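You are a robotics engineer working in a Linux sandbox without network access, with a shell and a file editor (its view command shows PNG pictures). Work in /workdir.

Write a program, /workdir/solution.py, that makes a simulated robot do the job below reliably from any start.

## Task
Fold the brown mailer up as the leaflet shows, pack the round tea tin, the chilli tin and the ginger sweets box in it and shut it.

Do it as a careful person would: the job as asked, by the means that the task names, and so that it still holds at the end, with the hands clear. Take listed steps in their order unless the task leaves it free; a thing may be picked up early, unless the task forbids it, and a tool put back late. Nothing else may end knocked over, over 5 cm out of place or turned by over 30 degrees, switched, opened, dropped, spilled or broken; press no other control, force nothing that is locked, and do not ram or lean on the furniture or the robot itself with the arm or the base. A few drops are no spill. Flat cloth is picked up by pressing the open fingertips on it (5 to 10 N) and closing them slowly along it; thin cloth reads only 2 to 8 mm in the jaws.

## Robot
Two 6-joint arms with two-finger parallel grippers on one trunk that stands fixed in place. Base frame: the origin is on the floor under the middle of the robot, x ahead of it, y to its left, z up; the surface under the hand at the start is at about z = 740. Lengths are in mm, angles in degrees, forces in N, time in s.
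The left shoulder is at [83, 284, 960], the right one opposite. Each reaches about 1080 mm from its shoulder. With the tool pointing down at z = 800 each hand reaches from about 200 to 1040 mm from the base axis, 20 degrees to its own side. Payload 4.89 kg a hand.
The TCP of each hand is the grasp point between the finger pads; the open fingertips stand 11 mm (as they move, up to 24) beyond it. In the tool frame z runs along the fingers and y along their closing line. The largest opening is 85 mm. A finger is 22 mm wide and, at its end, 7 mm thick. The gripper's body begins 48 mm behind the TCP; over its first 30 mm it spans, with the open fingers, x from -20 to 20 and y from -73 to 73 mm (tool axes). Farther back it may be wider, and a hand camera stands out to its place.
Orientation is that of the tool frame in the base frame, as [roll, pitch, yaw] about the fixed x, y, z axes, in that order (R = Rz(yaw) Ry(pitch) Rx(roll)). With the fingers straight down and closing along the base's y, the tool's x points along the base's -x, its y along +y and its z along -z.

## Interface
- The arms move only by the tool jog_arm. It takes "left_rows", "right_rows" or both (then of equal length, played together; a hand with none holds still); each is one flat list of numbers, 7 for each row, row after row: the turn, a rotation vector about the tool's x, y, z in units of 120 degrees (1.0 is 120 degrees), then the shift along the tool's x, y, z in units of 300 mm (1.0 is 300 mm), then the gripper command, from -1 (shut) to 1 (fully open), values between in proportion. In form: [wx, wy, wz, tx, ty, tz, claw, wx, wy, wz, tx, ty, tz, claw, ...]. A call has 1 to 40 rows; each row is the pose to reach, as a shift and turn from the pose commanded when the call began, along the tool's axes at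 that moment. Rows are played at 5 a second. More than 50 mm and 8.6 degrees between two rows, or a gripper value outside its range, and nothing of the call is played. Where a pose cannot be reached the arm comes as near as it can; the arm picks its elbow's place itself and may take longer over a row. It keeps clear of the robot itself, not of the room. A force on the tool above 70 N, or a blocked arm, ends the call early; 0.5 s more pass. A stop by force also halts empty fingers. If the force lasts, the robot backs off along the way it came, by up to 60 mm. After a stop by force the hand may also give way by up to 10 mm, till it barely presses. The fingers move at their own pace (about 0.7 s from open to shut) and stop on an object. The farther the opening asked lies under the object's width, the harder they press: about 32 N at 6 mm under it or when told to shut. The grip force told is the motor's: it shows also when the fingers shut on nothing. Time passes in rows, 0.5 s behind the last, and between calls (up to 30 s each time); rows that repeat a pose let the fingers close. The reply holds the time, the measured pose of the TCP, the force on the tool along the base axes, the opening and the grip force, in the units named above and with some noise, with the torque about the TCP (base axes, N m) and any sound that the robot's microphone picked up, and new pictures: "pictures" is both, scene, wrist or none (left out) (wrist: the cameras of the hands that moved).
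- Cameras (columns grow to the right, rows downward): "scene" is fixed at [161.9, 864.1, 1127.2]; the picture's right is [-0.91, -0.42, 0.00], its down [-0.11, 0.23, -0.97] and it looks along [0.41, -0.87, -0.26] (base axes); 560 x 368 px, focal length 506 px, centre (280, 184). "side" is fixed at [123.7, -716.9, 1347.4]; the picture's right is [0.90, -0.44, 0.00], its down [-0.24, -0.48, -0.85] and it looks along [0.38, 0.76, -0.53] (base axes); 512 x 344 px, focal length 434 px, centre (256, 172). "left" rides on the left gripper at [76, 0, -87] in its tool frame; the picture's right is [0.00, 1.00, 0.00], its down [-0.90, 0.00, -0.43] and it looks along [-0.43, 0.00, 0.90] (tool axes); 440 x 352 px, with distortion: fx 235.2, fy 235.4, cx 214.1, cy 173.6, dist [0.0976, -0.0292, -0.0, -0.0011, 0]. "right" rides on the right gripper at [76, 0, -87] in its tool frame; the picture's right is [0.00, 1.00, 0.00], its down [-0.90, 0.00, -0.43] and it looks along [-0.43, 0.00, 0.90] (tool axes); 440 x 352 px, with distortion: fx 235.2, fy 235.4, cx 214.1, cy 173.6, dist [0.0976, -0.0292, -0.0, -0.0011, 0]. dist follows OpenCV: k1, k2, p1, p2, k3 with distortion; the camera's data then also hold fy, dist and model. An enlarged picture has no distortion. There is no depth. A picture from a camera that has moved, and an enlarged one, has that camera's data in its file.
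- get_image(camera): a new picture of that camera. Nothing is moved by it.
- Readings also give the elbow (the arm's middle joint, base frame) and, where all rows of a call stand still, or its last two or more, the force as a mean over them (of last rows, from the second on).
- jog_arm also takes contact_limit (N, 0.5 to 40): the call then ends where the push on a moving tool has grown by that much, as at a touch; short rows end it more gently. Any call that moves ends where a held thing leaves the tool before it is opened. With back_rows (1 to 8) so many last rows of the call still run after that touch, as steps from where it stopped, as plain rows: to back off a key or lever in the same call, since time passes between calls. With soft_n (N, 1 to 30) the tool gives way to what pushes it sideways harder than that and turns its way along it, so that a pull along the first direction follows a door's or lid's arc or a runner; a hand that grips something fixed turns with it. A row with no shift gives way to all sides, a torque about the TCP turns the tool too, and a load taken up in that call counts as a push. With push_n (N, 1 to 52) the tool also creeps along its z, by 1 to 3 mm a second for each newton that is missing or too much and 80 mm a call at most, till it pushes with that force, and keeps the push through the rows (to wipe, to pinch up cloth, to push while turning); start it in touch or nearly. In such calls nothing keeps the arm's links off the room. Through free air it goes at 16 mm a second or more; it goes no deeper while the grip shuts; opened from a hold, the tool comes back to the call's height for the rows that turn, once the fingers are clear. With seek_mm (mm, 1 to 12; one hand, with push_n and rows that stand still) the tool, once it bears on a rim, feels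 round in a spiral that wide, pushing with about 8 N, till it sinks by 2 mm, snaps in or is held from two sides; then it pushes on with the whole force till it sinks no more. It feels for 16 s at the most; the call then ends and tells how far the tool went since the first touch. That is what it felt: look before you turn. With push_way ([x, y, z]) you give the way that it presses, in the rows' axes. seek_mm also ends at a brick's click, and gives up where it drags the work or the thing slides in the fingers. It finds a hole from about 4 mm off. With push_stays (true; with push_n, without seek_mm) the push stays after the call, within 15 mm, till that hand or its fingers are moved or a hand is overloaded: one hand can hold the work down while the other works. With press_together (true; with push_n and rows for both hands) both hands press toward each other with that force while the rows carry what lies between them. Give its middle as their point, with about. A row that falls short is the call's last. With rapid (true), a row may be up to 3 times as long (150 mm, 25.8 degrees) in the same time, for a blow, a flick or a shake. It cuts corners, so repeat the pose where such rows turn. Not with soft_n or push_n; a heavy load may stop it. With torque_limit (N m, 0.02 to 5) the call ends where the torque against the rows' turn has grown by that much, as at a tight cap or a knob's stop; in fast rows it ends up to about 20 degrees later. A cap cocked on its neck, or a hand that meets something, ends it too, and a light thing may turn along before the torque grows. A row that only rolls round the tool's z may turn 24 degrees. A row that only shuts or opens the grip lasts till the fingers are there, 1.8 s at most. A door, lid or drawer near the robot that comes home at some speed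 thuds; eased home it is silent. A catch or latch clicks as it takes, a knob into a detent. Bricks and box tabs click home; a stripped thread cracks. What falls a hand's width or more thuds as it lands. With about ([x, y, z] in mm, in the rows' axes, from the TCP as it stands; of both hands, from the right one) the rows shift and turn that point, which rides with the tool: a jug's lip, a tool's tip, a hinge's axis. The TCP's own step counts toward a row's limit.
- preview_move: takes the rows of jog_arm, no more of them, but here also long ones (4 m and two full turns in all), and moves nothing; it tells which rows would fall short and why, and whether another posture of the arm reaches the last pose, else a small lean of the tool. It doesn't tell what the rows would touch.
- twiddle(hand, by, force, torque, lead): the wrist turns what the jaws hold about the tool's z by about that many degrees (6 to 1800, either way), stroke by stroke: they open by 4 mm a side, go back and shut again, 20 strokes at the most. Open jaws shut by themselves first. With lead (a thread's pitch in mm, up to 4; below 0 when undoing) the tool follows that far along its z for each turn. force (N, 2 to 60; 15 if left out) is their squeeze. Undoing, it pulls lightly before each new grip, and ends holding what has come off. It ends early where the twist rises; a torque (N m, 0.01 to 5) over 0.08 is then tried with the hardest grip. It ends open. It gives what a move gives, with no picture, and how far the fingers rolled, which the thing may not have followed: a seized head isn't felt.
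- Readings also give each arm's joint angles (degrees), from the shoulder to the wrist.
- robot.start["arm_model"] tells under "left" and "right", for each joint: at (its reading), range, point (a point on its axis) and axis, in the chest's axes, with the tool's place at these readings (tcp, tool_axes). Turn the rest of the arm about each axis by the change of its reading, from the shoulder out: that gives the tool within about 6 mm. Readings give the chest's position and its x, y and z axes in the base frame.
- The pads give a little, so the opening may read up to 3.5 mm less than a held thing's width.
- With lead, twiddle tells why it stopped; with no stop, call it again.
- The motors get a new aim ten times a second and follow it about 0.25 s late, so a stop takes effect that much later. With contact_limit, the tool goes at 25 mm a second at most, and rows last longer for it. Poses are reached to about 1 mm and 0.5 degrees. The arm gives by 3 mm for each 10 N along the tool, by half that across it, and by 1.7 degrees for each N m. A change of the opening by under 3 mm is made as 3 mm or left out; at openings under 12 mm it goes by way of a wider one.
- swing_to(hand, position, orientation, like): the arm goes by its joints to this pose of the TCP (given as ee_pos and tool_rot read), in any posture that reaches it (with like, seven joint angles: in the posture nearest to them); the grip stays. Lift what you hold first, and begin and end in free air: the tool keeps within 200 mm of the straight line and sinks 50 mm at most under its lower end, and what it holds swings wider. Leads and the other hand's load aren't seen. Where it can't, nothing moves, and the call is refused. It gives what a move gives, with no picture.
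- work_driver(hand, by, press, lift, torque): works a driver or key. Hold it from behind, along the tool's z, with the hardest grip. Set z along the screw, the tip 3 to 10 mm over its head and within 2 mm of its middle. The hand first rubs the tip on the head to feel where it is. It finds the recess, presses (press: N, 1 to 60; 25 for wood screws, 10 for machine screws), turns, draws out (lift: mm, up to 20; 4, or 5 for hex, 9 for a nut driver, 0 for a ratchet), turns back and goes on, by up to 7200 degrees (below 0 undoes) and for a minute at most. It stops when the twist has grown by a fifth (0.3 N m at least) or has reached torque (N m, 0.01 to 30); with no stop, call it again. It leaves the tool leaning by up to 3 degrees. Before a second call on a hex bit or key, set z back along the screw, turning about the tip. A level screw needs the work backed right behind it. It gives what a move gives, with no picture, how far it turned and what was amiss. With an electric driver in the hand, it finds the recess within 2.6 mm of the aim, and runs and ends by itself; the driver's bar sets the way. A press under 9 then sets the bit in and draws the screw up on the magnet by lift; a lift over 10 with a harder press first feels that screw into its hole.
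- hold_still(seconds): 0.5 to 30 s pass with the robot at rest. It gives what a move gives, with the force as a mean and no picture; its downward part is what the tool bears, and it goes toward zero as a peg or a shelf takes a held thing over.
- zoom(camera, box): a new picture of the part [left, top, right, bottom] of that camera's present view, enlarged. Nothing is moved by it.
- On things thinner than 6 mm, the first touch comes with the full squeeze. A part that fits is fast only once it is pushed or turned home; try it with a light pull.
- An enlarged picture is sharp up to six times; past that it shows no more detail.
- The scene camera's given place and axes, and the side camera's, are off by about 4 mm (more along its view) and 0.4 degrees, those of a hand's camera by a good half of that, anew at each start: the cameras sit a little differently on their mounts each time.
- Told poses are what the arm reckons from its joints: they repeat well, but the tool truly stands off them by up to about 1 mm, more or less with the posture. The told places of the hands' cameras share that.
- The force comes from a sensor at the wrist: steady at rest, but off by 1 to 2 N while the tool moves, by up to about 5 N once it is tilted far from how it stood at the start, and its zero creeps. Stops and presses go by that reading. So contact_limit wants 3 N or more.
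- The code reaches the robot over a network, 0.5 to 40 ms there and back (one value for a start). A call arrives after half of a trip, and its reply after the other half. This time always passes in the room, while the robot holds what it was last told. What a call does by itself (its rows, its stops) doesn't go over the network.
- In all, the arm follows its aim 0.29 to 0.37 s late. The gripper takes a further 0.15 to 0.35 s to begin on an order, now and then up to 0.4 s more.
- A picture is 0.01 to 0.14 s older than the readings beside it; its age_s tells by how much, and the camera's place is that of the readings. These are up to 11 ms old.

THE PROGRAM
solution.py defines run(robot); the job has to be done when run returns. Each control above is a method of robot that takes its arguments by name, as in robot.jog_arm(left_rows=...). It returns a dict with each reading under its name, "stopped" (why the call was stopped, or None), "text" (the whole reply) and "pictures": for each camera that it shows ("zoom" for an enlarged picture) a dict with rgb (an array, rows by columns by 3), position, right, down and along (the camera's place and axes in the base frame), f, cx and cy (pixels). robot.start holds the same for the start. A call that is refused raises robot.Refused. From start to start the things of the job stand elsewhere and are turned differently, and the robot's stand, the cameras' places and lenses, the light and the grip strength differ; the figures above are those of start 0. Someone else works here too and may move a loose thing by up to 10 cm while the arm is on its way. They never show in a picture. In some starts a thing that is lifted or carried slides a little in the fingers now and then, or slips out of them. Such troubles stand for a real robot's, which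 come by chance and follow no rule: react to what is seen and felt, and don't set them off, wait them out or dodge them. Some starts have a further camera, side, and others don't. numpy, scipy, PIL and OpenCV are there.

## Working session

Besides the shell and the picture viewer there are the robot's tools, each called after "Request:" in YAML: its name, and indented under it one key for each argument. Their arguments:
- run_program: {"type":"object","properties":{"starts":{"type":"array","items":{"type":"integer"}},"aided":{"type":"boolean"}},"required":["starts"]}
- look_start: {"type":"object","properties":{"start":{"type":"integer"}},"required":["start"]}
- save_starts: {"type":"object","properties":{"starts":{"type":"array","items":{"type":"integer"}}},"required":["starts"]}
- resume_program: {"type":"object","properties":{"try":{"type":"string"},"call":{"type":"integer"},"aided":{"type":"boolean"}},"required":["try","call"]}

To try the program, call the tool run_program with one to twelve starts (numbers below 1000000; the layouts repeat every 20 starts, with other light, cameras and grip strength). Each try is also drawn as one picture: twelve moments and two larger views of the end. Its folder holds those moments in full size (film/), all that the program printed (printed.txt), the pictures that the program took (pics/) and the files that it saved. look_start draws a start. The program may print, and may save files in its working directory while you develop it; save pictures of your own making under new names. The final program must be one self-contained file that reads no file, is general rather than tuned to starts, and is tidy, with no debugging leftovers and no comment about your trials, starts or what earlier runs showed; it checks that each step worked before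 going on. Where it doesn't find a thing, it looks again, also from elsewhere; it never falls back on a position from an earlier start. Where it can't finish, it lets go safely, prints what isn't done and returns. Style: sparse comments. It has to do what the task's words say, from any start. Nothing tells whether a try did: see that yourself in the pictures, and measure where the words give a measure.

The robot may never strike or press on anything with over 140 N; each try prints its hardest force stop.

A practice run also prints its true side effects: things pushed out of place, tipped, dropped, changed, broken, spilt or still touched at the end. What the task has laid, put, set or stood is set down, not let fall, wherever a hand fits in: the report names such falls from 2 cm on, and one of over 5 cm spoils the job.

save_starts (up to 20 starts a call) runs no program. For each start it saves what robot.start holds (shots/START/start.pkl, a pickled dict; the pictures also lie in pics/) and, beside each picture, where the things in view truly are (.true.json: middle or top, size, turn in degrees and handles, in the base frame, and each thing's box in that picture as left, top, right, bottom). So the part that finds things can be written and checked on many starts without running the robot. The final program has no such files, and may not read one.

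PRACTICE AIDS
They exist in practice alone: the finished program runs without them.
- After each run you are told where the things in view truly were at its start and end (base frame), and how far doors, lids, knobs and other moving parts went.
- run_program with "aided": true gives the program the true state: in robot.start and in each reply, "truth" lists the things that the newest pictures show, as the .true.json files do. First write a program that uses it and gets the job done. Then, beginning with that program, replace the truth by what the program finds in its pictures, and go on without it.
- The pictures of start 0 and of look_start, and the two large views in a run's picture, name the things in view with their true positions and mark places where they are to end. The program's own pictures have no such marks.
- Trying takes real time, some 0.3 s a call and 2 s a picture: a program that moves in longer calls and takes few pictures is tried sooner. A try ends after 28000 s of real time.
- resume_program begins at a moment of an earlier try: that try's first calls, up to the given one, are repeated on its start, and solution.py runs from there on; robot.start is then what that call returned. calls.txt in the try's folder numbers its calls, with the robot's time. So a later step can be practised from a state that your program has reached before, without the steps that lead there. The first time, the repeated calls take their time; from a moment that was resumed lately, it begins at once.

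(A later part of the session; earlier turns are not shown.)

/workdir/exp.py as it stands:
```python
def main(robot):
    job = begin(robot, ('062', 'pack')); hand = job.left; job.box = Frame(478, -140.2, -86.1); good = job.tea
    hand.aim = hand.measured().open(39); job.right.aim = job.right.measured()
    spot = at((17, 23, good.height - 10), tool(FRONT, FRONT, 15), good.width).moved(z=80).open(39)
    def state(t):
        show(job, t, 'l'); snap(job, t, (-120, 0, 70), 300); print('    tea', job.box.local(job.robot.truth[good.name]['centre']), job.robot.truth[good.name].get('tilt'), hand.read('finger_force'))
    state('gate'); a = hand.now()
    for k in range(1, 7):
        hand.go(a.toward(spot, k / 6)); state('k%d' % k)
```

View /workdir/v/m.png

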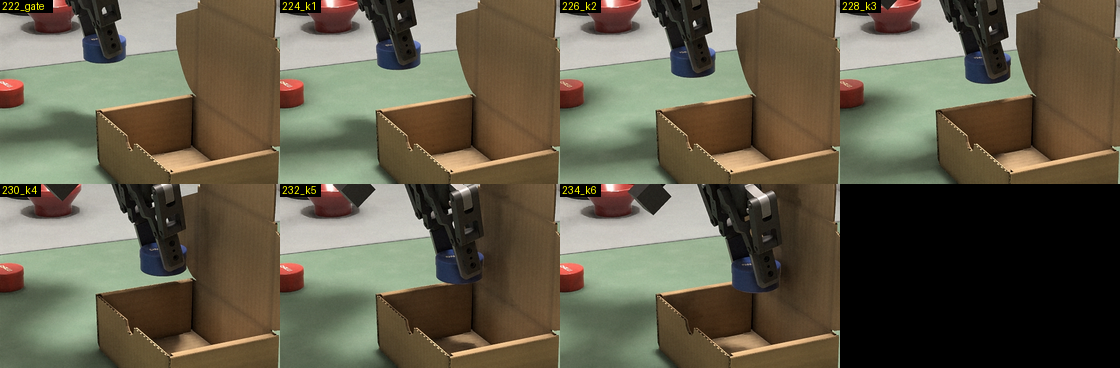

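```bash
cd /workdir; ls; wc -l src/*.py dev.py; cat solution.py; cat src/a_core.py
```

```text
L
M
dev.py
exp.py
exp_main.py
geo.py
h.py
kin.py
lay.py
lib.py
mock.py
mock2.py
model.py
mont.py
old_exp.py
old_stub.py
pics
rect.py
res.pkl
runs
shots
solution.py
src
start0
steps.py
t1.py
t10.py
t2.py
t3.py
t4.py
t5.py
t6.py
t7.py
t8.py
t9.py
tab.py
v
  220 src/a_core.py
  222 src/b_see.py
  259 src/c_fold.py
   52 src/d_goods.py
   79 src/e_shut.py
  241 src/f_job.py
   93 dev.py
 1166 total
def run(robot):
    import glob
    g = {}
    src = ''.join(open(f).read() for f in sorted(glob.glob('/workdir/src/*.py')))
    open('sol.py', 'w').write(src); exec(compile(src, 'sol.py', 'exec'), g)
    for f in ('dev.py', 'exp.py'):
        src = open('/workdir/' + f).read()
        open(f, 'w').write(src)
        exec(compile(src, f, 'exec'), g)
    g['main'](robot)
"""Folds the brown mailer, packs the two tins and the sweets box and shuts it.

Motions are written for the right hand in a frame on the work (X right, Y back, Z up from the table).
The left hand plays them mirrored, so +X is always the moving hand's own side.
"""
import re

import cv2
import numpy as np
from scipy.ndimage import map_coordinates
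from scipy.optimize import least_squares
from scipy.spatial.transform import Rotation

TABLE = 740.0
OWN, BACK, ACROSS, FRONT = 0, 90, 180, 270


class Trouble(Exception):
    """A step did not work."""


def vec(*values):
    return np.array(values, float)


def sind(angle):
    return np.sin(np.radians(angle))


def cosd(angle):
    return np.cos(np.radians(angle))


def unit(angle):
    return vec(cosd(angle), sind(angle))


def spin(axis, angle):
    return Rotation.from_euler(axis, angle, degrees=True).as_matrix()


def wrap(angle, period=360):
    return (angle + period / 2) % period - period / 2


def tool(camera, lean=0, tilt=0):
    """Fingers down with the camera toward one bearing, then the body tilted toward another."""
    return spin('z', lean) @ spin('y', tilt) @ spin('z', camera - lean) @ np.diag([1., -1, -1])


def finger_reach(opening):
    return np.sqrt(57.5 ** 2 - (opening / 2 - 5.5) ** 2) - 33


class Pose:
    def __init__(self, p, R, w):
        self.p, self.R, self.w = np.array(p, float), np.array(R, float), float(w)

    def moved(self, x=0, y=0, z=0):
        return Pose(self.p + (x, y, z), self.R, self.w)

    def drawn(self, distance):
        return Pose(self.p - distance * self.R[:, 2], self.R, self.w)

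    def open(self, opening):
        return Pose(self.p, self.R, opening)

    def tip(self):
        return self.p + finger_reach(self.w) * self.R[:, 2]

    def turn_to(self, other):
        return Rotation.from_matrix(self.R.T @ other.R).as_rotvec(degrees=True)

    def toward(self, other, share):
        turn = Rotation.from_rotvec(self.turn_to(other) * share, degrees=True).as_matrix()
        return Pose(self.p + (other.p - self.p) * share, self.R @ turn, self.w + (other.w - self.w) * share)

    def steps_through(self, poses, step, turn):
        rows = []
        for last, pose in zip([self] + poses, poses):
            span = max(np.linalg.norm(pose.p - last.p) / step, np.linalg.norm(last.turn_to(pose)) / turn)
            count = max(int(np.ceil(span - 1e-6)), 1)
            rows += [last.toward(pose, i / count) for i in range(1, count + 1)]
        return rows


def at(point, R, w=0, x=0, y=0):
    """The pose that puts the spot (x, y) of the fingertips' plane at the point."""
    return Pose(np.array(point, float) - R @ vec(x, y, finger_reach(w)), R, w)


SHUT_TIP = np.array([(i * x, j * y, z) for x, y, z in ((11, 6.5, 0), (7, 13, -6.5)) for i in (1, -1) for j in (1, -1)])


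def poke(point, normal, R):
    """Shut fingers that just touch the plane through the point, their lowest corner at its height."""
    corners = SHUT_TIP @ R.T
    return at(vec(*point) - normal * (corners @ normal).max() - (0, 0, corners[:, 2].min()), R)


class Frame:
    def __init__(self, x, y, yaw, z=TABLE):
        self.origin, self.yaw, self.axes = vec(x, y, z), yaw, spin('z', yaw)

    def world(self, points):
        return np.asarray(points, float) @ self.axes.T + self.origin

    def local(self, points):
        return (np.asarray(points, float) - self.origin) @ self.axes

    def moved(self, x=0, y=0, yaw=0):
        place = self.world((x, y, 0))
        return Frame(place[0], place[1], self.yaw + yaw, place[2])


class Hand:
    def __init__(self, rig, name):
        self.rig, self.name, self.side = rig, name, 1 if name == 'right' else -1
        self.flip, self.swap = np.diag([self.side, 1., 1]), np.diag([1., self.side, 1])
        self.aim = self.measured()

    def read(self, what):
        return self.rig.reply[f'{self.name}_{what}']

    def measured(self):
        R = Rotation.from_euler('xyz', self.read('tool_rot'), degrees=True).as_matrix()
        return Pose(self.read('ee_pos'), R, np.clip(self.read('opening'), 0, 85))

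    def world(self, pose, frame=None):
        frame = frame or self.rig.box
        return Pose(frame.world(self.flip @ pose.p), frame.axes @ self.flip @ pose.R @ self.swap, pose.w)

    def local(self, pose, frame=None):
        frame = frame or self.rig.box
        return Pose(self.flip @ frame.local(pose.p), self.flip @ frame.axes.T @ pose.R @ self.swap, pose.w)

    def now(self, frame=None):
        return self.local(self.aim, frame)

    def real(self, frame=None):
        return self.local(self.measured(), frame)

    def reach(self, point):
        """Level distance from the shoulder's upright axis."""
        return np.linalg.norm(point[:2] - self.rig.shoulders[self.name][:2])

    def force(self):
        return self.flip @ self.rig.box.axes.T @ vec(*self.read('force'))

    def go(self, path, frame=None, step=30, turn=7, **options):
        """Plays the poses in turn; returns the reason of a stop by touch or by a loss, if any."""
        rows, stops = [self.world(pose, frame) for pose in (path if isinstance(path, list) else [path])], []
        while rows:
            rows = self.aim.steps_through(rows, step, turn)
            played, why = self.play(rows[:40], **options)
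            stops += [why] if why else []
            if stops.count('force') > 1 or len(stops) > 6:
                raise Trouble(f'the {self.name} hand is blocked')
            rows = [] if why == 'touch' else rows[played:]
        return next((why for why in ('touch', 'loss') if why in stops), None)

    def play(self, poses, **options):
        """One call. Returns the count of rows done and why it stopped; the other hand gets its hold back."""
        rows = [np.r_[self.aim.turn_to(q) / 120, self.aim.R.T @ (q.p - self.aim.p) / 300, np.clip(q.w / 42.5 - 1, -1, 1)]
                for q in poses]
        text = self.rig.call('jog_arm', **{self.name + '_rows': np.ravel(rows).tolist()}, **options)['text']
        self.aim, stopped = poses[-1], self.rig.reply['stopped']
        if not stopped and 'out of reach' not in text:
            if np.linalg.norm(self.read('force')) > 45:
                raise Trouble(f'the {self.name} hand met something hard')
            return len(poses), None
        other = self.rig.other(self)
        held = other.aim
        for hand in (self, other) if stopped else (self,):
            hand.aim = hand.measured().open(hand.aim.w)
        if 'contact_limit' in options and 'as was asked' in text:
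            why = 'touch'
        elif 'held thing left' in text:
            why = 'loss'
        elif 'passed its limit' in text:
            why = 'force' if f'({self.name} hand)' in text else 'jolt'
        else:
            raise Trouble(f'the {self.name} arm was stopped: {stopped or "out of reach"}')
        if np.linalg.norm(held.p - other.aim.p) > 2:
            other.go([other.local(held)] * 2, step=8)
        row = re.search(r'in row (\d+)', text)
        done = max(int(row.group(1)) - 1, 0) if row else 0
        self.aim = self.aim.open(poses[min(done, len(poses) - 1)].w)
        return done, why

    def feel(self, start, way, least=3.0, steps=8):
        """Steps on from the start until something resists; returns how far off it lay, or None."""
        self.go([start] * 3, step=8)
        free = self.force()
        for i in range(1, steps + 1):
            self.go([start.moved(*(way * 2 * i))] * 3)
            push = (free - self.force()) @ way
            if push > least:
                return (self.real().p - start.p) @ way - push / 25
        return None


class Rig:
    def __init__(self, robot):
        self.robot, self.reply = robot, robot.start
        self.shoulders = {name: vec(*robot.start['arm_model'][name]['point'][0]) for name in ('left', 'right')}
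        self.box = Frame(400, -180, -90)
        self.left, self.right = Hand(self, 'left'), Hand(self, 'right')
        self.clicks = 0

    def other(self, hand):
        return self.left if hand is self.right else self.right

    def call(self, control, **arguments):
        self.reply = getattr(self.robot, control)(**arguments)
        self.clicks += sum(line.count('click') for line in self.reply['text'].splitlines() if line.startswith('heard'))
        return self.reply

    def wait(self, seconds):
        self.call('hold_still', seconds=seconds)
```

```bash
cd /workdir; cat src/b_see.py
```

```text
# Right half of the blank. Panel: parent, a point of its crease, the crease's axis, outline.
EAR = [(85, 57), (134.7, 57), (134.7, 94.7), (110, 108.7), (85, 110.7)]
PANELS = {
    'base': (None, (0, 0), (1, 0), [(0, -54), (88, -54), (88, 54), (0, 54)]),
    'front': ('base', (0, -54), (-1, 0), [(0, -54), (85, -54), (85, -112.7), (10.5, -112.7), (7, -105), (0, -102)]),
    'back': ('base', (0, 54), (1, 0), [(0, 54), (85, 54), (85, 113), (0, 113)]),
    'front_ear': ('front', (85, 0), (0, -1), [(x, -y) for x, y in EAR]),
    'back_ear': ('back', (85, 0), (0, -1), EAR),
    'outer': ('base', (88, 0), (0, -1), [(88, -55.3), (147.3, -55.3), (147.3, 55.3), (88, 55.3)]),
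    'top': ('outer', (147.3, 0), (0, -1), [(147.3, -52), (154, -52), (154, 52), (147.3, 52)]),
    'inner': ('top', (154, 0), (0, -1), [(154, -51), (211, -48.3), (211, 48.3), (154, 51)]),
    'lid': ('back', (0, 113), (1, 0), [(0, 113), (77, 113), (77, 217.3), (0, 217.3)]),
    'wing': ('lid', (77, 0), (0, -1), [(77, 116), (105, 130), (126.7, 160), (126.7, 193.5), (77, 210.5)]),
    'flap': ('lid', (0, 217.3), (1, 0), [(0, 217.3), (72.3, 217.3), (72.3, 255), (60, 270), (0, 270)]),
}
FLAT = {}
WALLS = dict(front=84, back=85)
TRAY = dict(front=90, back=90, front_ear=90, back_ear=90, outer=90, top=90, inner=90)
SHUT = dict(TRAY, lid=90, wing=90, flap=90)


def panels(folds):
    placed, shapes = {None: (np.eye(3), np.zeros(3))}, {}
    for name, (parent, point, axis, outline) in PANELS.items():
        R0, t0 = placed[parent]
        R, point = Rotation.from_rotvec(vec(*axis, 0) * folds.get(name, 0), degrees=True).as_matrix(), vec(*point, 1.5)
        R, t = placed[name] = R0 @ R, t0 + R0 @ (point - R @ point)
        half = np.c_[outline, np.full(len(outline), 1.5)] @ R.T + t
        shapes[name, 1], shapes[name, -1] = half, half * (-1, 1, 1)
    return shapes


def edge_points(polygons, spacing=4):
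    return np.vstack([np.linspace(a, b, int(np.linalg.norm(b - a) / spacing) + 1, endpoint=False)
                      for polygon in polygons for a, b in zip(polygon, np.roll(polygon, -1, 0))])


def distance_to(mask):
    return cv2.distanceTransform((~mask).astype(np.uint8), cv2.DIST_L2, cv2.DIST_MASK_PRECISE)


def grown(mask, size):
    return cv2.dilate(mask.astype(np.uint8), np.ones((size, size), np.uint8)) > 0


class View:
    """A picture with its pixels sorted into table, card and the goods' colours."""
    FINE = 2

    def __init__(self, camera, picture):
        self.camera, self.picture = camera, picture
        self.axes = np.array([picture[k] for k in ('right', 'down', 'along')], float)
        rgb = cv2.GaussianBlur(np.float32(picture['rgb']), (0, 0), 0.7)
        rgb = cv2.resize(rgb, None, fx=self.FINE, fy=self.FINE, interpolation=cv2.INTER_LINEAR) + 1
        self.size = rgb.shape[:2]
        glare = rgb[..., 0] > 248
        green = (rgb[..., 1] > 1.06 * rgb[..., 0]) & (rgb[..., 1] > 1.04 * rgb[..., 2]) & (rgb[..., 1] > 60) & (rgb[..., 1] < 245)
        if green.mean() > 0.02:
            cast = np.median(rgb[green], 0) / (120, 145, 127)
            rgb = np.float32(rgb * cast[1] / cast)
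        r, g, b = cv2.split(rgb)
        hue, saturation, value = cv2.split(cv2.cvtColor(rgb, cv2.COLOR_RGB2HSV))
        lit, warm = value > 45, (r - b) / (r + b) > np.where(glare, 0.035, 0.085)
        self.table = lit & ~warm & (hue > 45) & (hue < 175) & (saturation > 0.07)
        self.card = lit & warm & (hue > 17) & (hue < 110)
        self.colours = {
            'blue': lit & (hue > 200) & (hue < 255) & (saturation > 0.25),
            'red': lit & ((hue < 14) | (hue > 340)) & (saturation > 0.3),
            'yellow': lit & (hue > 40) & (hue < 80) & (g - b > 0.3 * g),
        }
        self.to_card, self.to_table = distance_to(self.card) / self.FINE, distance_to(self.table) / self.FINE

    def project(self, points, fix):
        """Pixels of the fine picture; fix is the camera's shift and turn on its mount."""
        seen = ((points - self.picture['position']) @ self.axes.T - fix[:3]) @ Rotation.from_rotvec(fix[3:], degrees=True).as_matrix()
        x, y = np.clip(seen[:, :2] / np.maximum(seen[:, 2:], 1), -1.4, 1.4).T
        dist = self.picture.get('dist')
        k1, k2, p1, p2, k3 = np.zeros(5) if dist is None else dist
        r2 = x * x + y * y
        scale = 1 + k1 * r2 + k2 * np.minimum(r2, 1.7) ** 2 + k3 * r2 ** 3
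        x, y = x * scale + 2 * p1 * x * y + p2 * (r2 + 2 * x * x), y * scale + p1 * (r2 + 2 * y * y) + 2 * p2 * x * y
        f = self.picture['f']
        return np.c_[f * x + self.picture['cx'], self.picture.get('fy', f) * y + self.picture['cy']] * self.FINE - 0.5

    def inside(self, pixels, margin=3):
        return ((pixels > margin) & (pixels < vec(*self.size[::-1]) - 1 - margin)).all(1)

    def sample(self, image, pixels, order=1):
        return map_coordinates(image, pixels.T[::-1], order=order, mode='nearest')

    def blobs(self, colour):
        """Outlines of patches of the colour, and of things on the table that show it in part, as under gloss."""
        for mask in (self.colours[colour], ~self.table):
            mask = cv2.morphologyEx(np.uint8(mask), cv2.MORPH_OPEN, np.ones((5, 5), np.uint8))
            mask = cv2.morphologyEx(mask, cv2.MORPH_CLOSE, np.ones((7, 7), np.uint8))
            for contour in cv2.findContours(mask, cv2.RETR_LIST, cv2.CHAIN_APPROX_NONE)[0]:
                x, y, width, height = cv2.boundingRect(contour)
                if width > 15 and self.colours[colour][y:y + height, x:x + width].mean() > 0.15:
                    yield contour

    def drawn(self, polygons, fix):
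        mask = np.zeros(self.size, np.uint8)
        for polygon in polygons:
            pixels = np.int32(self.project(edge_points([polygon], 20), fix) * 16)
            cv2.fillPoly(mask, [pixels], 1, shift=4)
        return mask > 0


class Plan:
    """The table from above, pieced together from several views."""
    CELL, CORNER, SHAPE = 4.0, vec(60, -800), (230, 350)

    def __init__(self, views, fixes):
        cells = self.CORNER + self.CELL * np.indices(self.SHAPE).reshape(2, -1).T
        points = np.c_[cells, np.full(len(cells), TABLE)]
        self.card, self.table = np.zeros((2, *self.SHAPE), np.float32)
        for view in views:
            pixels = view.project(points, fixes[view.camera])
            weight = view.inside(pixels) * (1 if view.camera in ('left', 'right') else 0.3)
            self.card += (view.sample(view.card, pixels, 0) * weight).reshape(self.SHAPE)
            self.table += (view.sample(view.table, pixels, 0) * weight).reshape(self.SHAPE)

    def cell(self, point):
        return tuple(np.clip(np.round((point[:2] - self.CORNER) / self.CELL), 0, np.array(self.SHAPE) - 1).astype(int).tolist())

    def find_blank(self):
        votes = np.pad(np.float32(np.sign(self.card - self.table)), 80)
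        best = (0, None)
        for yaw in range(-180, 180, 4):
            shape = np.zeros((161, 161), np.uint8)
            for polygon in panels(FLAT).values():
                cv2.fillPoly(shape, [np.int32((polygon @ spin('z', yaw).T)[:, 1::-1] / self.CELL * 16 + 80 * 16)], 1, shift=4)
            template = np.float32(2.0 * shape - grown(shape, 11))
            score = cv2.matchTemplate(votes, template, cv2.TM_CCORR) / np.abs(template).sum()
            if score.max() > best[0]:
                place = self.CORNER + self.CELL * vec(*np.unravel_index(score.argmax(), score.shape))
                best = (score.max(), Frame(*place, yaw))
        return best[1] if best[0] > 0.45 else None


def fit_mailer(views, fixes, folds, frame, calibrate=False):
    """Lays the mailer's outline on the border between card and table. Returns the frame and the share that agrees."""
    shapes = panels(folds)
    loose = ('lid', 'wing', 'flap', 'front_ear', 'back_ear') * (folds in (WALLS, TRAY)) + ('front', 'back') * (folds == WALLS)
    points = edge_points([polygon for (name, _), polygon in shapes.items() if name not in loose])
    cameras = sorted({view.camera for view in views}) if calibrate else []
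    spread = np.r_[1e3, 1e3, 1e3, 1.0, np.tile([2, 2, 2, 0.2, 0.2, 0.2], len(cameras))]
    state = np.zeros(len(spread))

    def unpack(state):
        found = dict(fixes, **{camera: state[4 + 6 * i:10 + 6 * i] for i, camera in enumerate(cameras)})
        return frame.moved(*state[:3]), found

    def gaps(state):
        place, found = unpack(state)
        return np.concatenate([view.sample(border, view.project(place.world(rim), found[view.camera])) - state[3]
                               for view, border, rim in zip(views, borders, rims)])

    borders = [view.to_card - view.to_table for view in views]
    for scale in (8, 3, 1, 0.5):
        place, found = unpack(state)
        rims = []
        for view in views:
            fix = found[view.camera]
            pixels = view.project(place.world(points), fix)
            depth = view.sample(distance_to(~view.drawn([place.world(p) for p in shapes.values()], fix)), pixels)
            clear = np.minimum(view.sample(view.to_card, pixels), view.sample(view.to_table, pixels)) < 1
            rims.append(points[view.inside(pixels, 8) & (depth < 2.2) & clear])
        if sum(map(len, rims)) < 25:
            return frame, 0.0

        def residuals(state):
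            gap = gaps(state) / scale
            return np.r_[np.sign(gap) * np.sqrt(np.log1p(gap ** 2)) * min(1, scale), state / spread]

        state = least_squares(lambda s: residuals(s - 100), state + 100, diff_step=1e-3, x_scale=np.minimum(spread, 1), max_nfev=25).x - 100
    place, found = unpack(state)
    share = np.mean(np.abs(gaps(state)) < 1.5)
    if calibrate and share > 0.6:
        fixes.update(found)
    return place, share


class Good:
    def __init__(self, name, colour, length, width, height):
        self.name, self.colour, self.width, self.height, self.round = name, colour, width, height, length == width
        ring = unit(np.arange(0, 360, 10)).T * width / 2 if self.round else vec((1, 1), (1, -1), (-1, -1), (-1, 1)) * (width, length) / 2
        self.corners = np.vstack([np.c_[ring, np.full(len(ring), z)] for z in (0.5, height - 0.5)])
        self.length, self.radius = length, np.linalg.norm(ring, axis=1).max()
        self.frame = None

    def distance(self, points):
        """From its outline on the table."""
        offset = np.abs(self.frame.local(points)[:, :2])
        if self.round:
            return np.linalg.norm(offset, axis=1) - self.radius
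        return np.linalg.norm(np.maximum(offset - (self.width / 2, self.length / 2), 0), axis=1)

    def find(self, view, fix, floor=0):
        """The best fitting blob of its colour as (misfit in mm, frame), or None. A box's long side is the frame's Y."""
        ways, found = unit(np.arange(0, 360, 15)), []
        for contour in view.blobs(self.colour):
            pixels = np.float64(contour[:, 0])
            if not view.inside(pixels).all():
                continue
            ray = vec(*((pixels.mean(0) / view.FINE - (view.picture['cx'], view.picture['cy'])) / view.picture['f']), 1) @ view.axes
            depth = (TABLE + floor + self.height / 2 - view.picture['position'][2]) / ray[2]
            per_pixel = depth / view.picture['f'] / view.FINE
            if depth < 0 or not 0.5 < cv2.contourArea(contour) * per_pixel ** 2 / (np.pi * self.radius * self.width / 2) < 3:
                continue
            x, y, _ = view.picture['position'] + depth * ray

            def gaps(s):
                outline = view.project(Frame(s[0], s[1], s[2], TABLE + floor).world(self.corners), fix)
                return ((outline @ ways).max(0) - (pixels @ ways).max(0)) * per_pixel + s[3]

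            for yaw in (-90,) if self.round else (-150, -90, -30):
                fit = least_squares(lambda s: np.r_[gaps(s), s[3], 1e-3 * (s[2] - yaw)], (x, y, yaw, 0), loss='soft_l1')
                found.append((np.abs(gaps(fit.x)).mean(), Frame(*fit.x[:2], wrap(fit.x[2] + 90, 180) - 90)))
        return min(found, key=lambda item: item[0], default=None)
```

```bash
cd /workdir; cat src/c_fold.py
```

```text
DOWN = vec(0, 0, -1)
GRIP_X = -28
REST = at((230, -10, 190), tool(OWN, OWN, 15))


def press(hand, x, y, lean, opening=0, depth=8):
    def spot(z):
        return at((x, y, z), tool(OWN, OWN, lean), opening, x=11)

    hand.go([spot(110), spot(14)])
    hand.go(spot(-depth), step=5)


def leave(hand):
    pose = hand.now()
    pose = pose.open(pose.w + 8 if pose.w else 0)
    hand.go([pose.moved(z=20), pose.moved(z=115), REST])


def feel_floor(hand, finger, place):
    """The height at which the finger just bears on the table, as felt on the card. finger(place, z) is its pose."""
    hand.go([finger(place, 100), finger(place, 12)], step=45)
    depth = hand.feel(finger(place, 7), DOWN)
    if depth is None:
        raise Trouble('the blank was not felt')
    return 3.8 - depth


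def feel_edge(hand, finger, edge):
    """Feels for the edge that should lie at that place. Returns the floor's height and the edge's place, or None."""
    floor, inward = feel_floor(hand, finger, edge - 17), finger(0, 0).p - finger(1, 0).p
    for start in (edge + 7, edge + 11):
        hand.go([hand.now().moved(z=4), finger(start + 1, 8)])
        gap = hand.feel(finger(start, floor), inward, least=3.5)
        if gap is not None:
            return floor, start - gap
        floor -= 0.6
    hand.go(hand.now().moved(z=8))
    return floor + 1.2, None


def cramped(hand, frame, margin=0):
    """Whether the blank's front edge is too near the shoulder for the hand to lift it."""
    return hand.reach(frame.world((GRIP_X, -120, 0))) < 332 + margin


def push_blank(hand):
    """Pushes the flat blank to the left by an edge, on a course that keeps it against both fingers."""
    course = [hand.rig.box]
    by_end = course[0].yaw > -92 and hand.reach(course[0].world((211, 0, 0))) > 280
    edge, y, opening = (213.7, 0, 58) if by_end else (134.7, 78, 16)
    while cramped(hand, course[-1], 14):
        skew = course[-1].yaw + 90
        turn = -np.clip(skew, 0, 1.1) if by_end else np.clip(-skew, 0, 0.8)
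        drift = 1.5 if by_end else 2 * turn - 1.7
        course.append(course[-1].moved(y=53, yaw=turn).moved(-10, drift - 53))

    def fingers(x, z):
        return at((x, y, z), tool(OWN, ACROSS, 12), opening, x=-11)

    z = feel_floor(hand, fingers, edge - 25) + 0.7
    hand.go([fingers(edge - 25, 10), fingers(edge + 6, 10), fingers(edge + 6, z), fingers(edge + 6, z)], step=15)
    hand.go([hand.local(hand.world(fingers(edge, z), frame)) for frame in course], step=12)
    hand.rig.box = course[-1]
    hand.go([fingers(edge + 5, z + 1), fingers(edge + 5, 60)])


def front_grip(base, wall, opening=0, load=0, hinge=55):
    """Fingers on the front wall, with the base swung up about the back crease and the wall about its own."""
    y, z = (108 - load) * unit(base) + 34 * unit(base + wall)
    return at((GRIP_X, hinge - y, 1.5 + z), tool(OWN, BACK, base + wall - 90), opening)


def lift_front(hand):
    """Pries the blank up by its front edge till the crease sets, then again from under that edge, and grips it."""
    def finger(y, z, opening=50):
        return at((GRIP_X, 54 - y, z), tool(OWN, FRONT, 6), opening, y=opening / 2)

    def prying(angle, slack=0):
        y, z = (166.7 - np.interp(angle, [0, 8, 25, 60], [2, 3, 4, 8]) + slack) * unit(angle)
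        return finger(y, floor + z)

    def lifting(angle):
        y, z = (166.7 - np.interp(angle, [30, 50], [3, 0])) * unit(angle)
        return finger(y, floor + z - np.interp(angle, [3, 14, 30], [7, 16, 24]), np.interp(angle, [15, 45, 70], [70, 50, 25]))

    floor, edge = feel_edge(hand, finger, 166.7)
    if edge is not None:
        hand.rig.box = hand.rig.box.moved(y=166.7 - edge)
        hand.go([prying(a) for a in range(0, 58, 3)], step=15)
        hand.go([prying(a, np.interp(a, [10, 35, 57], [12, 12, 2])) for a in range(51, 8, -6)])
    hand.go([lifting(3).moved(y=-13)] * 2 + [lifting(a) for a in range(3, 73, 3)] + [front_grip(70, 20, 20)] + [front_grip(70, 20)] * 4)
    return hand.read('opening') > 1.5


def raise_base(hand, pin):
    """Pins the back wall and swings the rest of the blank up about its crease."""
    def pinning(z):
        return at((20 - GRIP_X, 95, z), tool(315, 45, 44), y=-6.5)

    pin.go([pinning(120), pinning(14)])
    pin.go(pinning(-8), step=5)
    if not any(lift_front(hand) for _ in range(3)):
        raise Trouble('the front wall could not be lifted')
    hand.go([front_grip(a, f, load=load) for a, f, load in ((76, 16, 1.5), (82, 12, 3), (88, 9, 4.5), (92, 8, 4.5))])
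    pin.go([pinning(20), pinning(40).moved(40, 30), pinning(150).moved(160, 30), REST.moved(z=30)])


def lay_base(hand):
    """Creases the back wall well past square, then lays the base down, which stands up the front wall."""
    hand.go([front_grip(a, np.interp(a, [92, 130], [8, -8]), load=np.interp(a, [92, 140], [4.5, 3]))
             for a in [*range(96, 136, 5), 136, 136, 136]])
    hand.go([front_grip(a, np.interp(a, [110, 130], [3, -8]), load=np.interp(a, [90, 110, 140], [-4, 0, 3]))
             for a in range(130, 74, -6)])
    hand.go([front_grip(a, np.interp(a, [0, 70], [90, 5]), load=np.interp(a, [0, 20, 55, 70], [0, 1, 1, -2]))
             for a in range(70, -1, -5)] + [front_grip(0, 90, hinge=54)] * 2)


def slide_to(hand, frame):
    grip = hand.now()
    hand.rig.box = frame
    hand.go([grip.moved(z=1), grip, grip], step=15, turn=4)


def wall_poke(end, angle, radius=50, tilt=5):
    """Shut fingers against the outside of the back (end = 1) or front (end = -1) wall."""
    R, normal = tool(OWN, 90 * end, tilt), vec(0, -end * sind(angle), cosd(angle))
    point = vec(-30, end * (54 + radius * cosd(angle)), 1.5 + radius * sind(angle))
    return at(point - normal * (1.5 + (SHUT_TIP @ R.T @ normal).max()), R)


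def set_walls(hand, holder):
    """Overbends the back and front walls so that they stay upright."""
    def back(angle, radius=50):
        return wall_poke(1, angle, radius, np.interp(angle, [95, 140], [38, 8]))

    def above(y, z=260):
        return at((-30, y, z), tool(OWN))

    press(holder, 172, 0, 25, opening=72, depth=10)
    grip = hand.now().open(30)
    hand.go([grip] * 3 + [grip.moved(0, -15, 70)])
    hand.go([above(-20), above(200, 250), wall_poke(1, 48, 205, 10), wall_poke(1, 62, 200, 20), wall_poke(1, 76, 200, 30),
             back(90, 200), back(92, 125), back(95)] + [back(a) for a in [*range(100, 150, 8), 150, 150]])
    hand.rig.wait(30)
    hand.go([back(a) for a in range(142, 90, -8)] + [back(85).moved(y=15), back(85, 150).moved(y=25), above(120)])
    hand.go([above(-40), above(-125, 100), above(-125, 18)] + [wall_poke(-1, a).moved(0, -6, -10) for a in (45, 55)]
            + [wall_poke(-1, a) for a in [*range(70, 151, 8), 152, 152]])
    hand.rig.wait(30)
    hand.go([wall_poke(-1, a, r) for a, r in ((142, 50), (132, 51), (120, 54), (108, 58), (96, 64))] + [above(-65, 110)])
    leave(holder)


def ear_poke(end, angle):
    out, normal = vec(cosd(angle), -end * sind(angle), 0), vec(-sind(angle), -end * cosd(angle), 0)
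    if end > 0:
        forward, outward = np.interp(angle, [10, 100], [0, 19]), np.interp(angle, [50, 150], [45, 14])
    else:
        forward, outward = np.interp(angle, [0, 40, 90, 140], [4, 2, -3, -5]), np.interp(angle, [30, 80], [32, 22])
    point = vec(85, end * 55, 7 + 4 * max(0, sind(angle))) + np.interp(angle, [30, 60], [38, 33]) * out - 1.5 * normal
    return poke(point, normal, spin('x', forward) @ spin('y', outward) @ tool(FRONT))


def fold_ear(hand, end):
    start, last = ear_poke(end, -15).moved(y=24 * end), ear_poke(end, 70)
    way = [start.moved(50, -70, 100), start.moved(60, 0, 60)] if end > 0 else [start.moved(z=75)]
    hand.go(way + [start] + [ear_poke(end, a) for a in [*range(-15, 155, 10), 155, 155]])
    hand.rig.wait(15)
    hand.go([ear_poke(end, a) for a in range(143, 70, -12)] + [last, last.moved(50, 0, 75)])


def square_walls(hand):
    def back(y):
        return poke((70, y, 30), vec(0, -1, 0), spin('x', -22) @ spin('y', 45) @ tool(FRONT))

    def front(y):
        return poke((65, -y, 40), vec(0, 1, 0), spin('y', 8) @ tool(FRONT))

    behind, before = back(82), front(105)
    way = [behind.moved(110, 0, 50), behind.moved(40, 0, 8), behind]
    hand.go([behind.moved(110, -60, 80)] + way + [back(y) for y in (72, 64, 59, 56, 54.5, 54.5, 54.5, 60, 72)] + way[::-1])
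    hand.go([before.moved(70, 0, 60), before.moved(z=40), before]
            + [front(y) for y in (80, 70, 62, 57, 54.5, 54.5, 54.5, 60, 75)] + [front(80).moved(z=50)])


def pry_side(hand):
    """Bends the inner wall up by its edge, far enough for a finger to get under it afterwards."""
    def finger(x, z):
        return at((x, 0, z), tool(FRONT, OWN, 5), 40, y=-20)

    def arc(angle, load):
        return finger(*(vec(crease, floor) + 6.7 * unit(max(angle / 2, angle - 16)) + (57 - load) * unit(angle)))

    hand.go([finger(194, 100)] * 2)
    free = hand.force()
    floor, edge = feel_edge(hand, finger, 211)
    if edge is None:
        raise Trouble('the side edge was not felt')
    crease, load, last = edge - 63.7, 2.0, 0
    for angle in (8, 22, 40, 58, 78):
        hand.go([arc(a, load) for a in [*np.linspace(last, angle, 5), angle, angle]], step=10)
        push = (hand.force() - free)[::2] @ unit(angle)
        load, last = load + np.clip((4.5 - push) / 3.5, -1, 1), angle
    hand.go([arc(a, np.interp(a, [30, 45, 78], [-20, -6, load])) for a in range(70, 25, -8)])


def roll_pose(outer, inner, radius, opening=None):
    """One finger on the inner wall; with no opening given, the other leans on the upright outer wall."""
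    touch = (vec(88, 1.5) + 59.3 * unit(outer) + 6.7 * unit(outer + np.clip(inner - outer - 20, 20, 88))
             + radius * unit(inner) + 1.5 * unit(inner - 90))
    normal, pad, lean = unit(inner + 90), touch, 42
    for _ in range(4):
        if opening is None:
            span = pad - (89, min(50, pad[1]))
            lean, width = np.degrees(np.arctan2(span[1], -span[0])), np.hypot(*span)
        else:
            width = np.clip((pad[1] - 16) / sind(lean), 0, opening)
        across, up = unit(180 - lean), unit(90 - lean)
        corners = np.array([0 * across, 6.5 * across, 13 * across + 6.5 * up])
        if inner > 180 - lean - 1e-9:
            pad = touch - corners[np.argmax(corners @ normal)]
        else:
            pad = touch - normal * (corners @ normal).max() - 3 * across
    return at((pad[0], -4, pad[1]), tool(FRONT, OWN, lean), width, y=width / 2)


def rolled(inner):
    return roll_pose(90, inner, np.interp(inner, [150, 190, 218, 246], [16, 21, 30, 50]))


def roll_side(hand):
    """Stands the outer wall up against the ears and rolls the inner wall over them."""
    def rising(outer):
        return roll_pose(outer, outer + np.interp(outer, [40, 88], [54, 58]), np.interp(outer, [40, 88], [18, 16]), 36)

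    start = rising(0).moved(62)
    hand.go([hand.now().moved(30, 0, 10), start.moved(z=30), start, start.moved(-30), start.moved(-50)]
            + [rising(a) for a in range(0, 89, 4)] + [rolled(150)])
    hand.go([rolled(a) for a in [*range(154, 247, 4), 246, 246]], turn=4)


def astride(opening, z, x=84.6):
    return at((x, -4, z), tool(FRONT), opening)


def click_side(hand):
    """Pinches the double wall low down, then eases off so that the tabs drop into their slots."""
    hand.go([astride(18, 14.5, 80), astride(10, 15, 83)] + [astride(0, 15.5)] * 4)
    hand.go([astride(0, 15.5, 87)] * 2 + [astride(13, 15, 88)] * 4)
    hand.go([astride(13, 9, 88)] * 2, step=2)
    hand.go([astride(30, 11)] * 4 + [astride(30, 75)])


def seat_side(hand):
    hand.go([astride(0, 75)] * 4 + [astride(0, 67)])
    hand.go([astride(0, 53)] * 3, step=4)
    hand.go([astride(0, 64), astride(0, 90)])
```

```bash
cd /workdir; cat src/d_goods.py src/e_shut.py
```

```text
SLANT = tool(FRONT, FRONT, 15)


def finger_room(good, frame, others):
    """How near the opened fingers come to the other goods."""
    x = np.array([-1, 1])[:, None, None] * (good.width / 2 + vec(8, 24))[:, None] + np.zeros(3)
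    fingers = frame.world(np.c_[x.ravel(), np.tile([-11, 0, 11], 4), np.zeros(12)])
    return min((other.distance(fingers).min() for other in others), default=100)


def grasp(hand, good, floor=0):
    """Goes down round the good and shuts the fingers; tells whether it is held."""
    grip = at((0, 0, floor + good.height - 13), SLANT, good.width)
    wide = grip.open(good.width + (10 if floor else 20))
    hand.go(wide.moved(z=32), good.frame)
    if hand.go(wide, good.frame, contact_limit=8) is None:
        hand.go([grip.open(good.width - 10)] * 5, good.frame)
        if abs(hand.read('opening') - good.width) < 4.5:
            return True
    hand.go([hand.now(good.frame).open(wide.w)] * 4 + [wide.moved(z=80)], good.frame)
    return False


def holds(hand, good):
    return abs(hand.read('opening') - good.width) < 5


def set_down(hand, good, way, frame):
    """Carries the good along the way, lowers it till it stands and lets go. Returns its height, or None if it was lost."""
    way = [pose.open(good.width - 10) for pose in way]
    for pose in way:
        if hand.go(pose, frame) or not holds(hand, good):
            hand.go([hand.now(frame).moved(z=40).open(good.width + 10)] * 2, frame)
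            return None
    hand.go(way[-1].moved(z=good.height - 20 - way[-1].open(good.width).tip()[2]), frame, contact_limit=4)
    pose = hand.now(frame).open(good.width + 5)
    hand.go([pose] * 4 + [pose.drawn(30)], frame)
    return pose.open(good.width).tip()[2] - (good.height - 13)


def nudge(hand, start, end, y):
    """Pushes a good along the tray's floor with the shut fingers."""
    def spot(x, z=11):
        return at((x, y, z), SLANT)

    off = end + 4 * np.sign(start - end)
    hand.go([spot(start, 42)] * 4)
    if hand.go(spot(start), contact_limit=5) is None:
        hand.go([spot(end), spot(end), spot(off)], step=8)
    hand.go(hand.now().moved(z=90))


def clamp(hand):
    grip = at((84.6, -22, 40), spin('x', 15) @ tool(FRONT), 34)
    hand.go([grip.drawn(70).moved(10), grip.drawn(45), grip]
            + [at((84.6, -22, 40), grip.R, w) for w in (20, 12, 0, 0, 0, 0)])
    if not 6 < hand.read('opening') < 14:
        raise Trouble(f'the {hand.name} wall is not in the fingers')


def unclamp(hand):
    grip = hand.now().open(30)
    hand.go([grip] * 4 + [grip.drawn(50), grip.drawn(80).moved(40), REST])


def wing_poke(angle):
    out, normal = vec(cosd(angle), -sind(angle), 0), vec(-sind(angle), -cosd(angle), 0)
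    R = spin('x', np.interp(angle, [0, 90, 160], [-12, 8, 25])) @ spin('y', np.interp(angle, [0, 90], [45, 30])) @ tool(FRONT)
    return poke(vec(77, 54.5, 73) + 35 * out - 1.5 * normal, normal, R)


def fold_wing(hand):
    start, last = wing_poke(-20).moved(y=10), wing_poke(70)
    hand.go([start.moved(60, -80, 50), start.moved(60, 0, 20), start] + [wing_poke(a) for a in [*range(-15, 166, 10), 165]])
    hand.rig.wait(10)
    hand.go([wing_poke(a) for a in range(153, 70, -12)] + [last, last.moved(60, -30, 40), REST])


def along(angle):
    """The direction that is tipped forward from the vertical by the angle."""
    return vec(0, -sind(angle), cosd(angle))


def on_lid(angle, distance=104.3):
    return vec(0, 55, 60.5) + distance * along(angle)


def fold_flap(hand):
    def grip(bend, opening=0, radius=24):
        lid = -bend / 8.5
        point = on_lid(lid) + (10, 0, 0) + radius * along(lid + bend)
        return at(point, spin('x', lid + bend) @ tool(OWN, OWN, 15), opening)

    hand.go([grip(0, 40, 85).moved(60, -70), grip(0, 40, 85), grip(0, 40)] + [grip(0)] * 5)
    if hand.read('opening') < 1.5:
        raise Trouble('the flap is not in the fingers')
    hand.go([grip(a) for a in [*range(6, 85, 6), 85, 85, *range(79, 49, -6)]] + [grip(48, 30)] * 4 + [grip(48, 30, 75)])


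def bear_on_wall(hand):
    """Holds the tray down with one finger on the wall's top, out of the lid's way."""
    def spot(z):
        return at((86, 20, z), tool(FRONT, OWN, 35), 16, y=8)

    hand.go([spot(120).moved(40), spot(68).moved(3)])
    hand.go([spot(62)] + [spot(52)] * 3, step=5)


def cage(lid):
    """The rear finger on the lid, the front one bending the flap in."""
    flap = lid + np.interp(lid, [0, 22, 42, 54, 70], [46, 70, 100, 115, 113])
    lean = np.interp(lid, [25, 54, 70], [0, 6, 14])
    pad = on_lid(lid) + 30 * along(flap) + 1.5 * along(flap - 90)
    normal, across = along(lid - 90), along(lean - 90)
    width = np.clip(((on_lid(lid) - pad) @ normal + 1.5) / (across @ normal), 40, 80)
    return at(pad + across * width / 2, spin('x', lean) @ tool(OWN), width)


def tuck_lid(hand):
    def pushing(lid):
        point = on_lid(lid, lid - 20) + 1.5 * along(lid - 90)
        return at(point, spin('x', np.interp(lid, [70, 80], [14, 0])) @ tool(OWN), 80, y=-40)

    hand.go([cage(0).moved(0, -40, 40), cage(0).moved(z=40), cage(0)])
    hand.go([cage(a) for a in range(2, 71, 2)], step=10)
    hand.go([pushing(a) for a in [70, 70, 70, *range(72, 91, 2), 90]], step=10)
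    hand.go([pushing(90).moved(z=-3.5)] * 3, step=3)
    hand.rig.wait(20)
    hand.go([pushing(90).moved(z=10), pushing(90).moved(z=110)], step=15)
```

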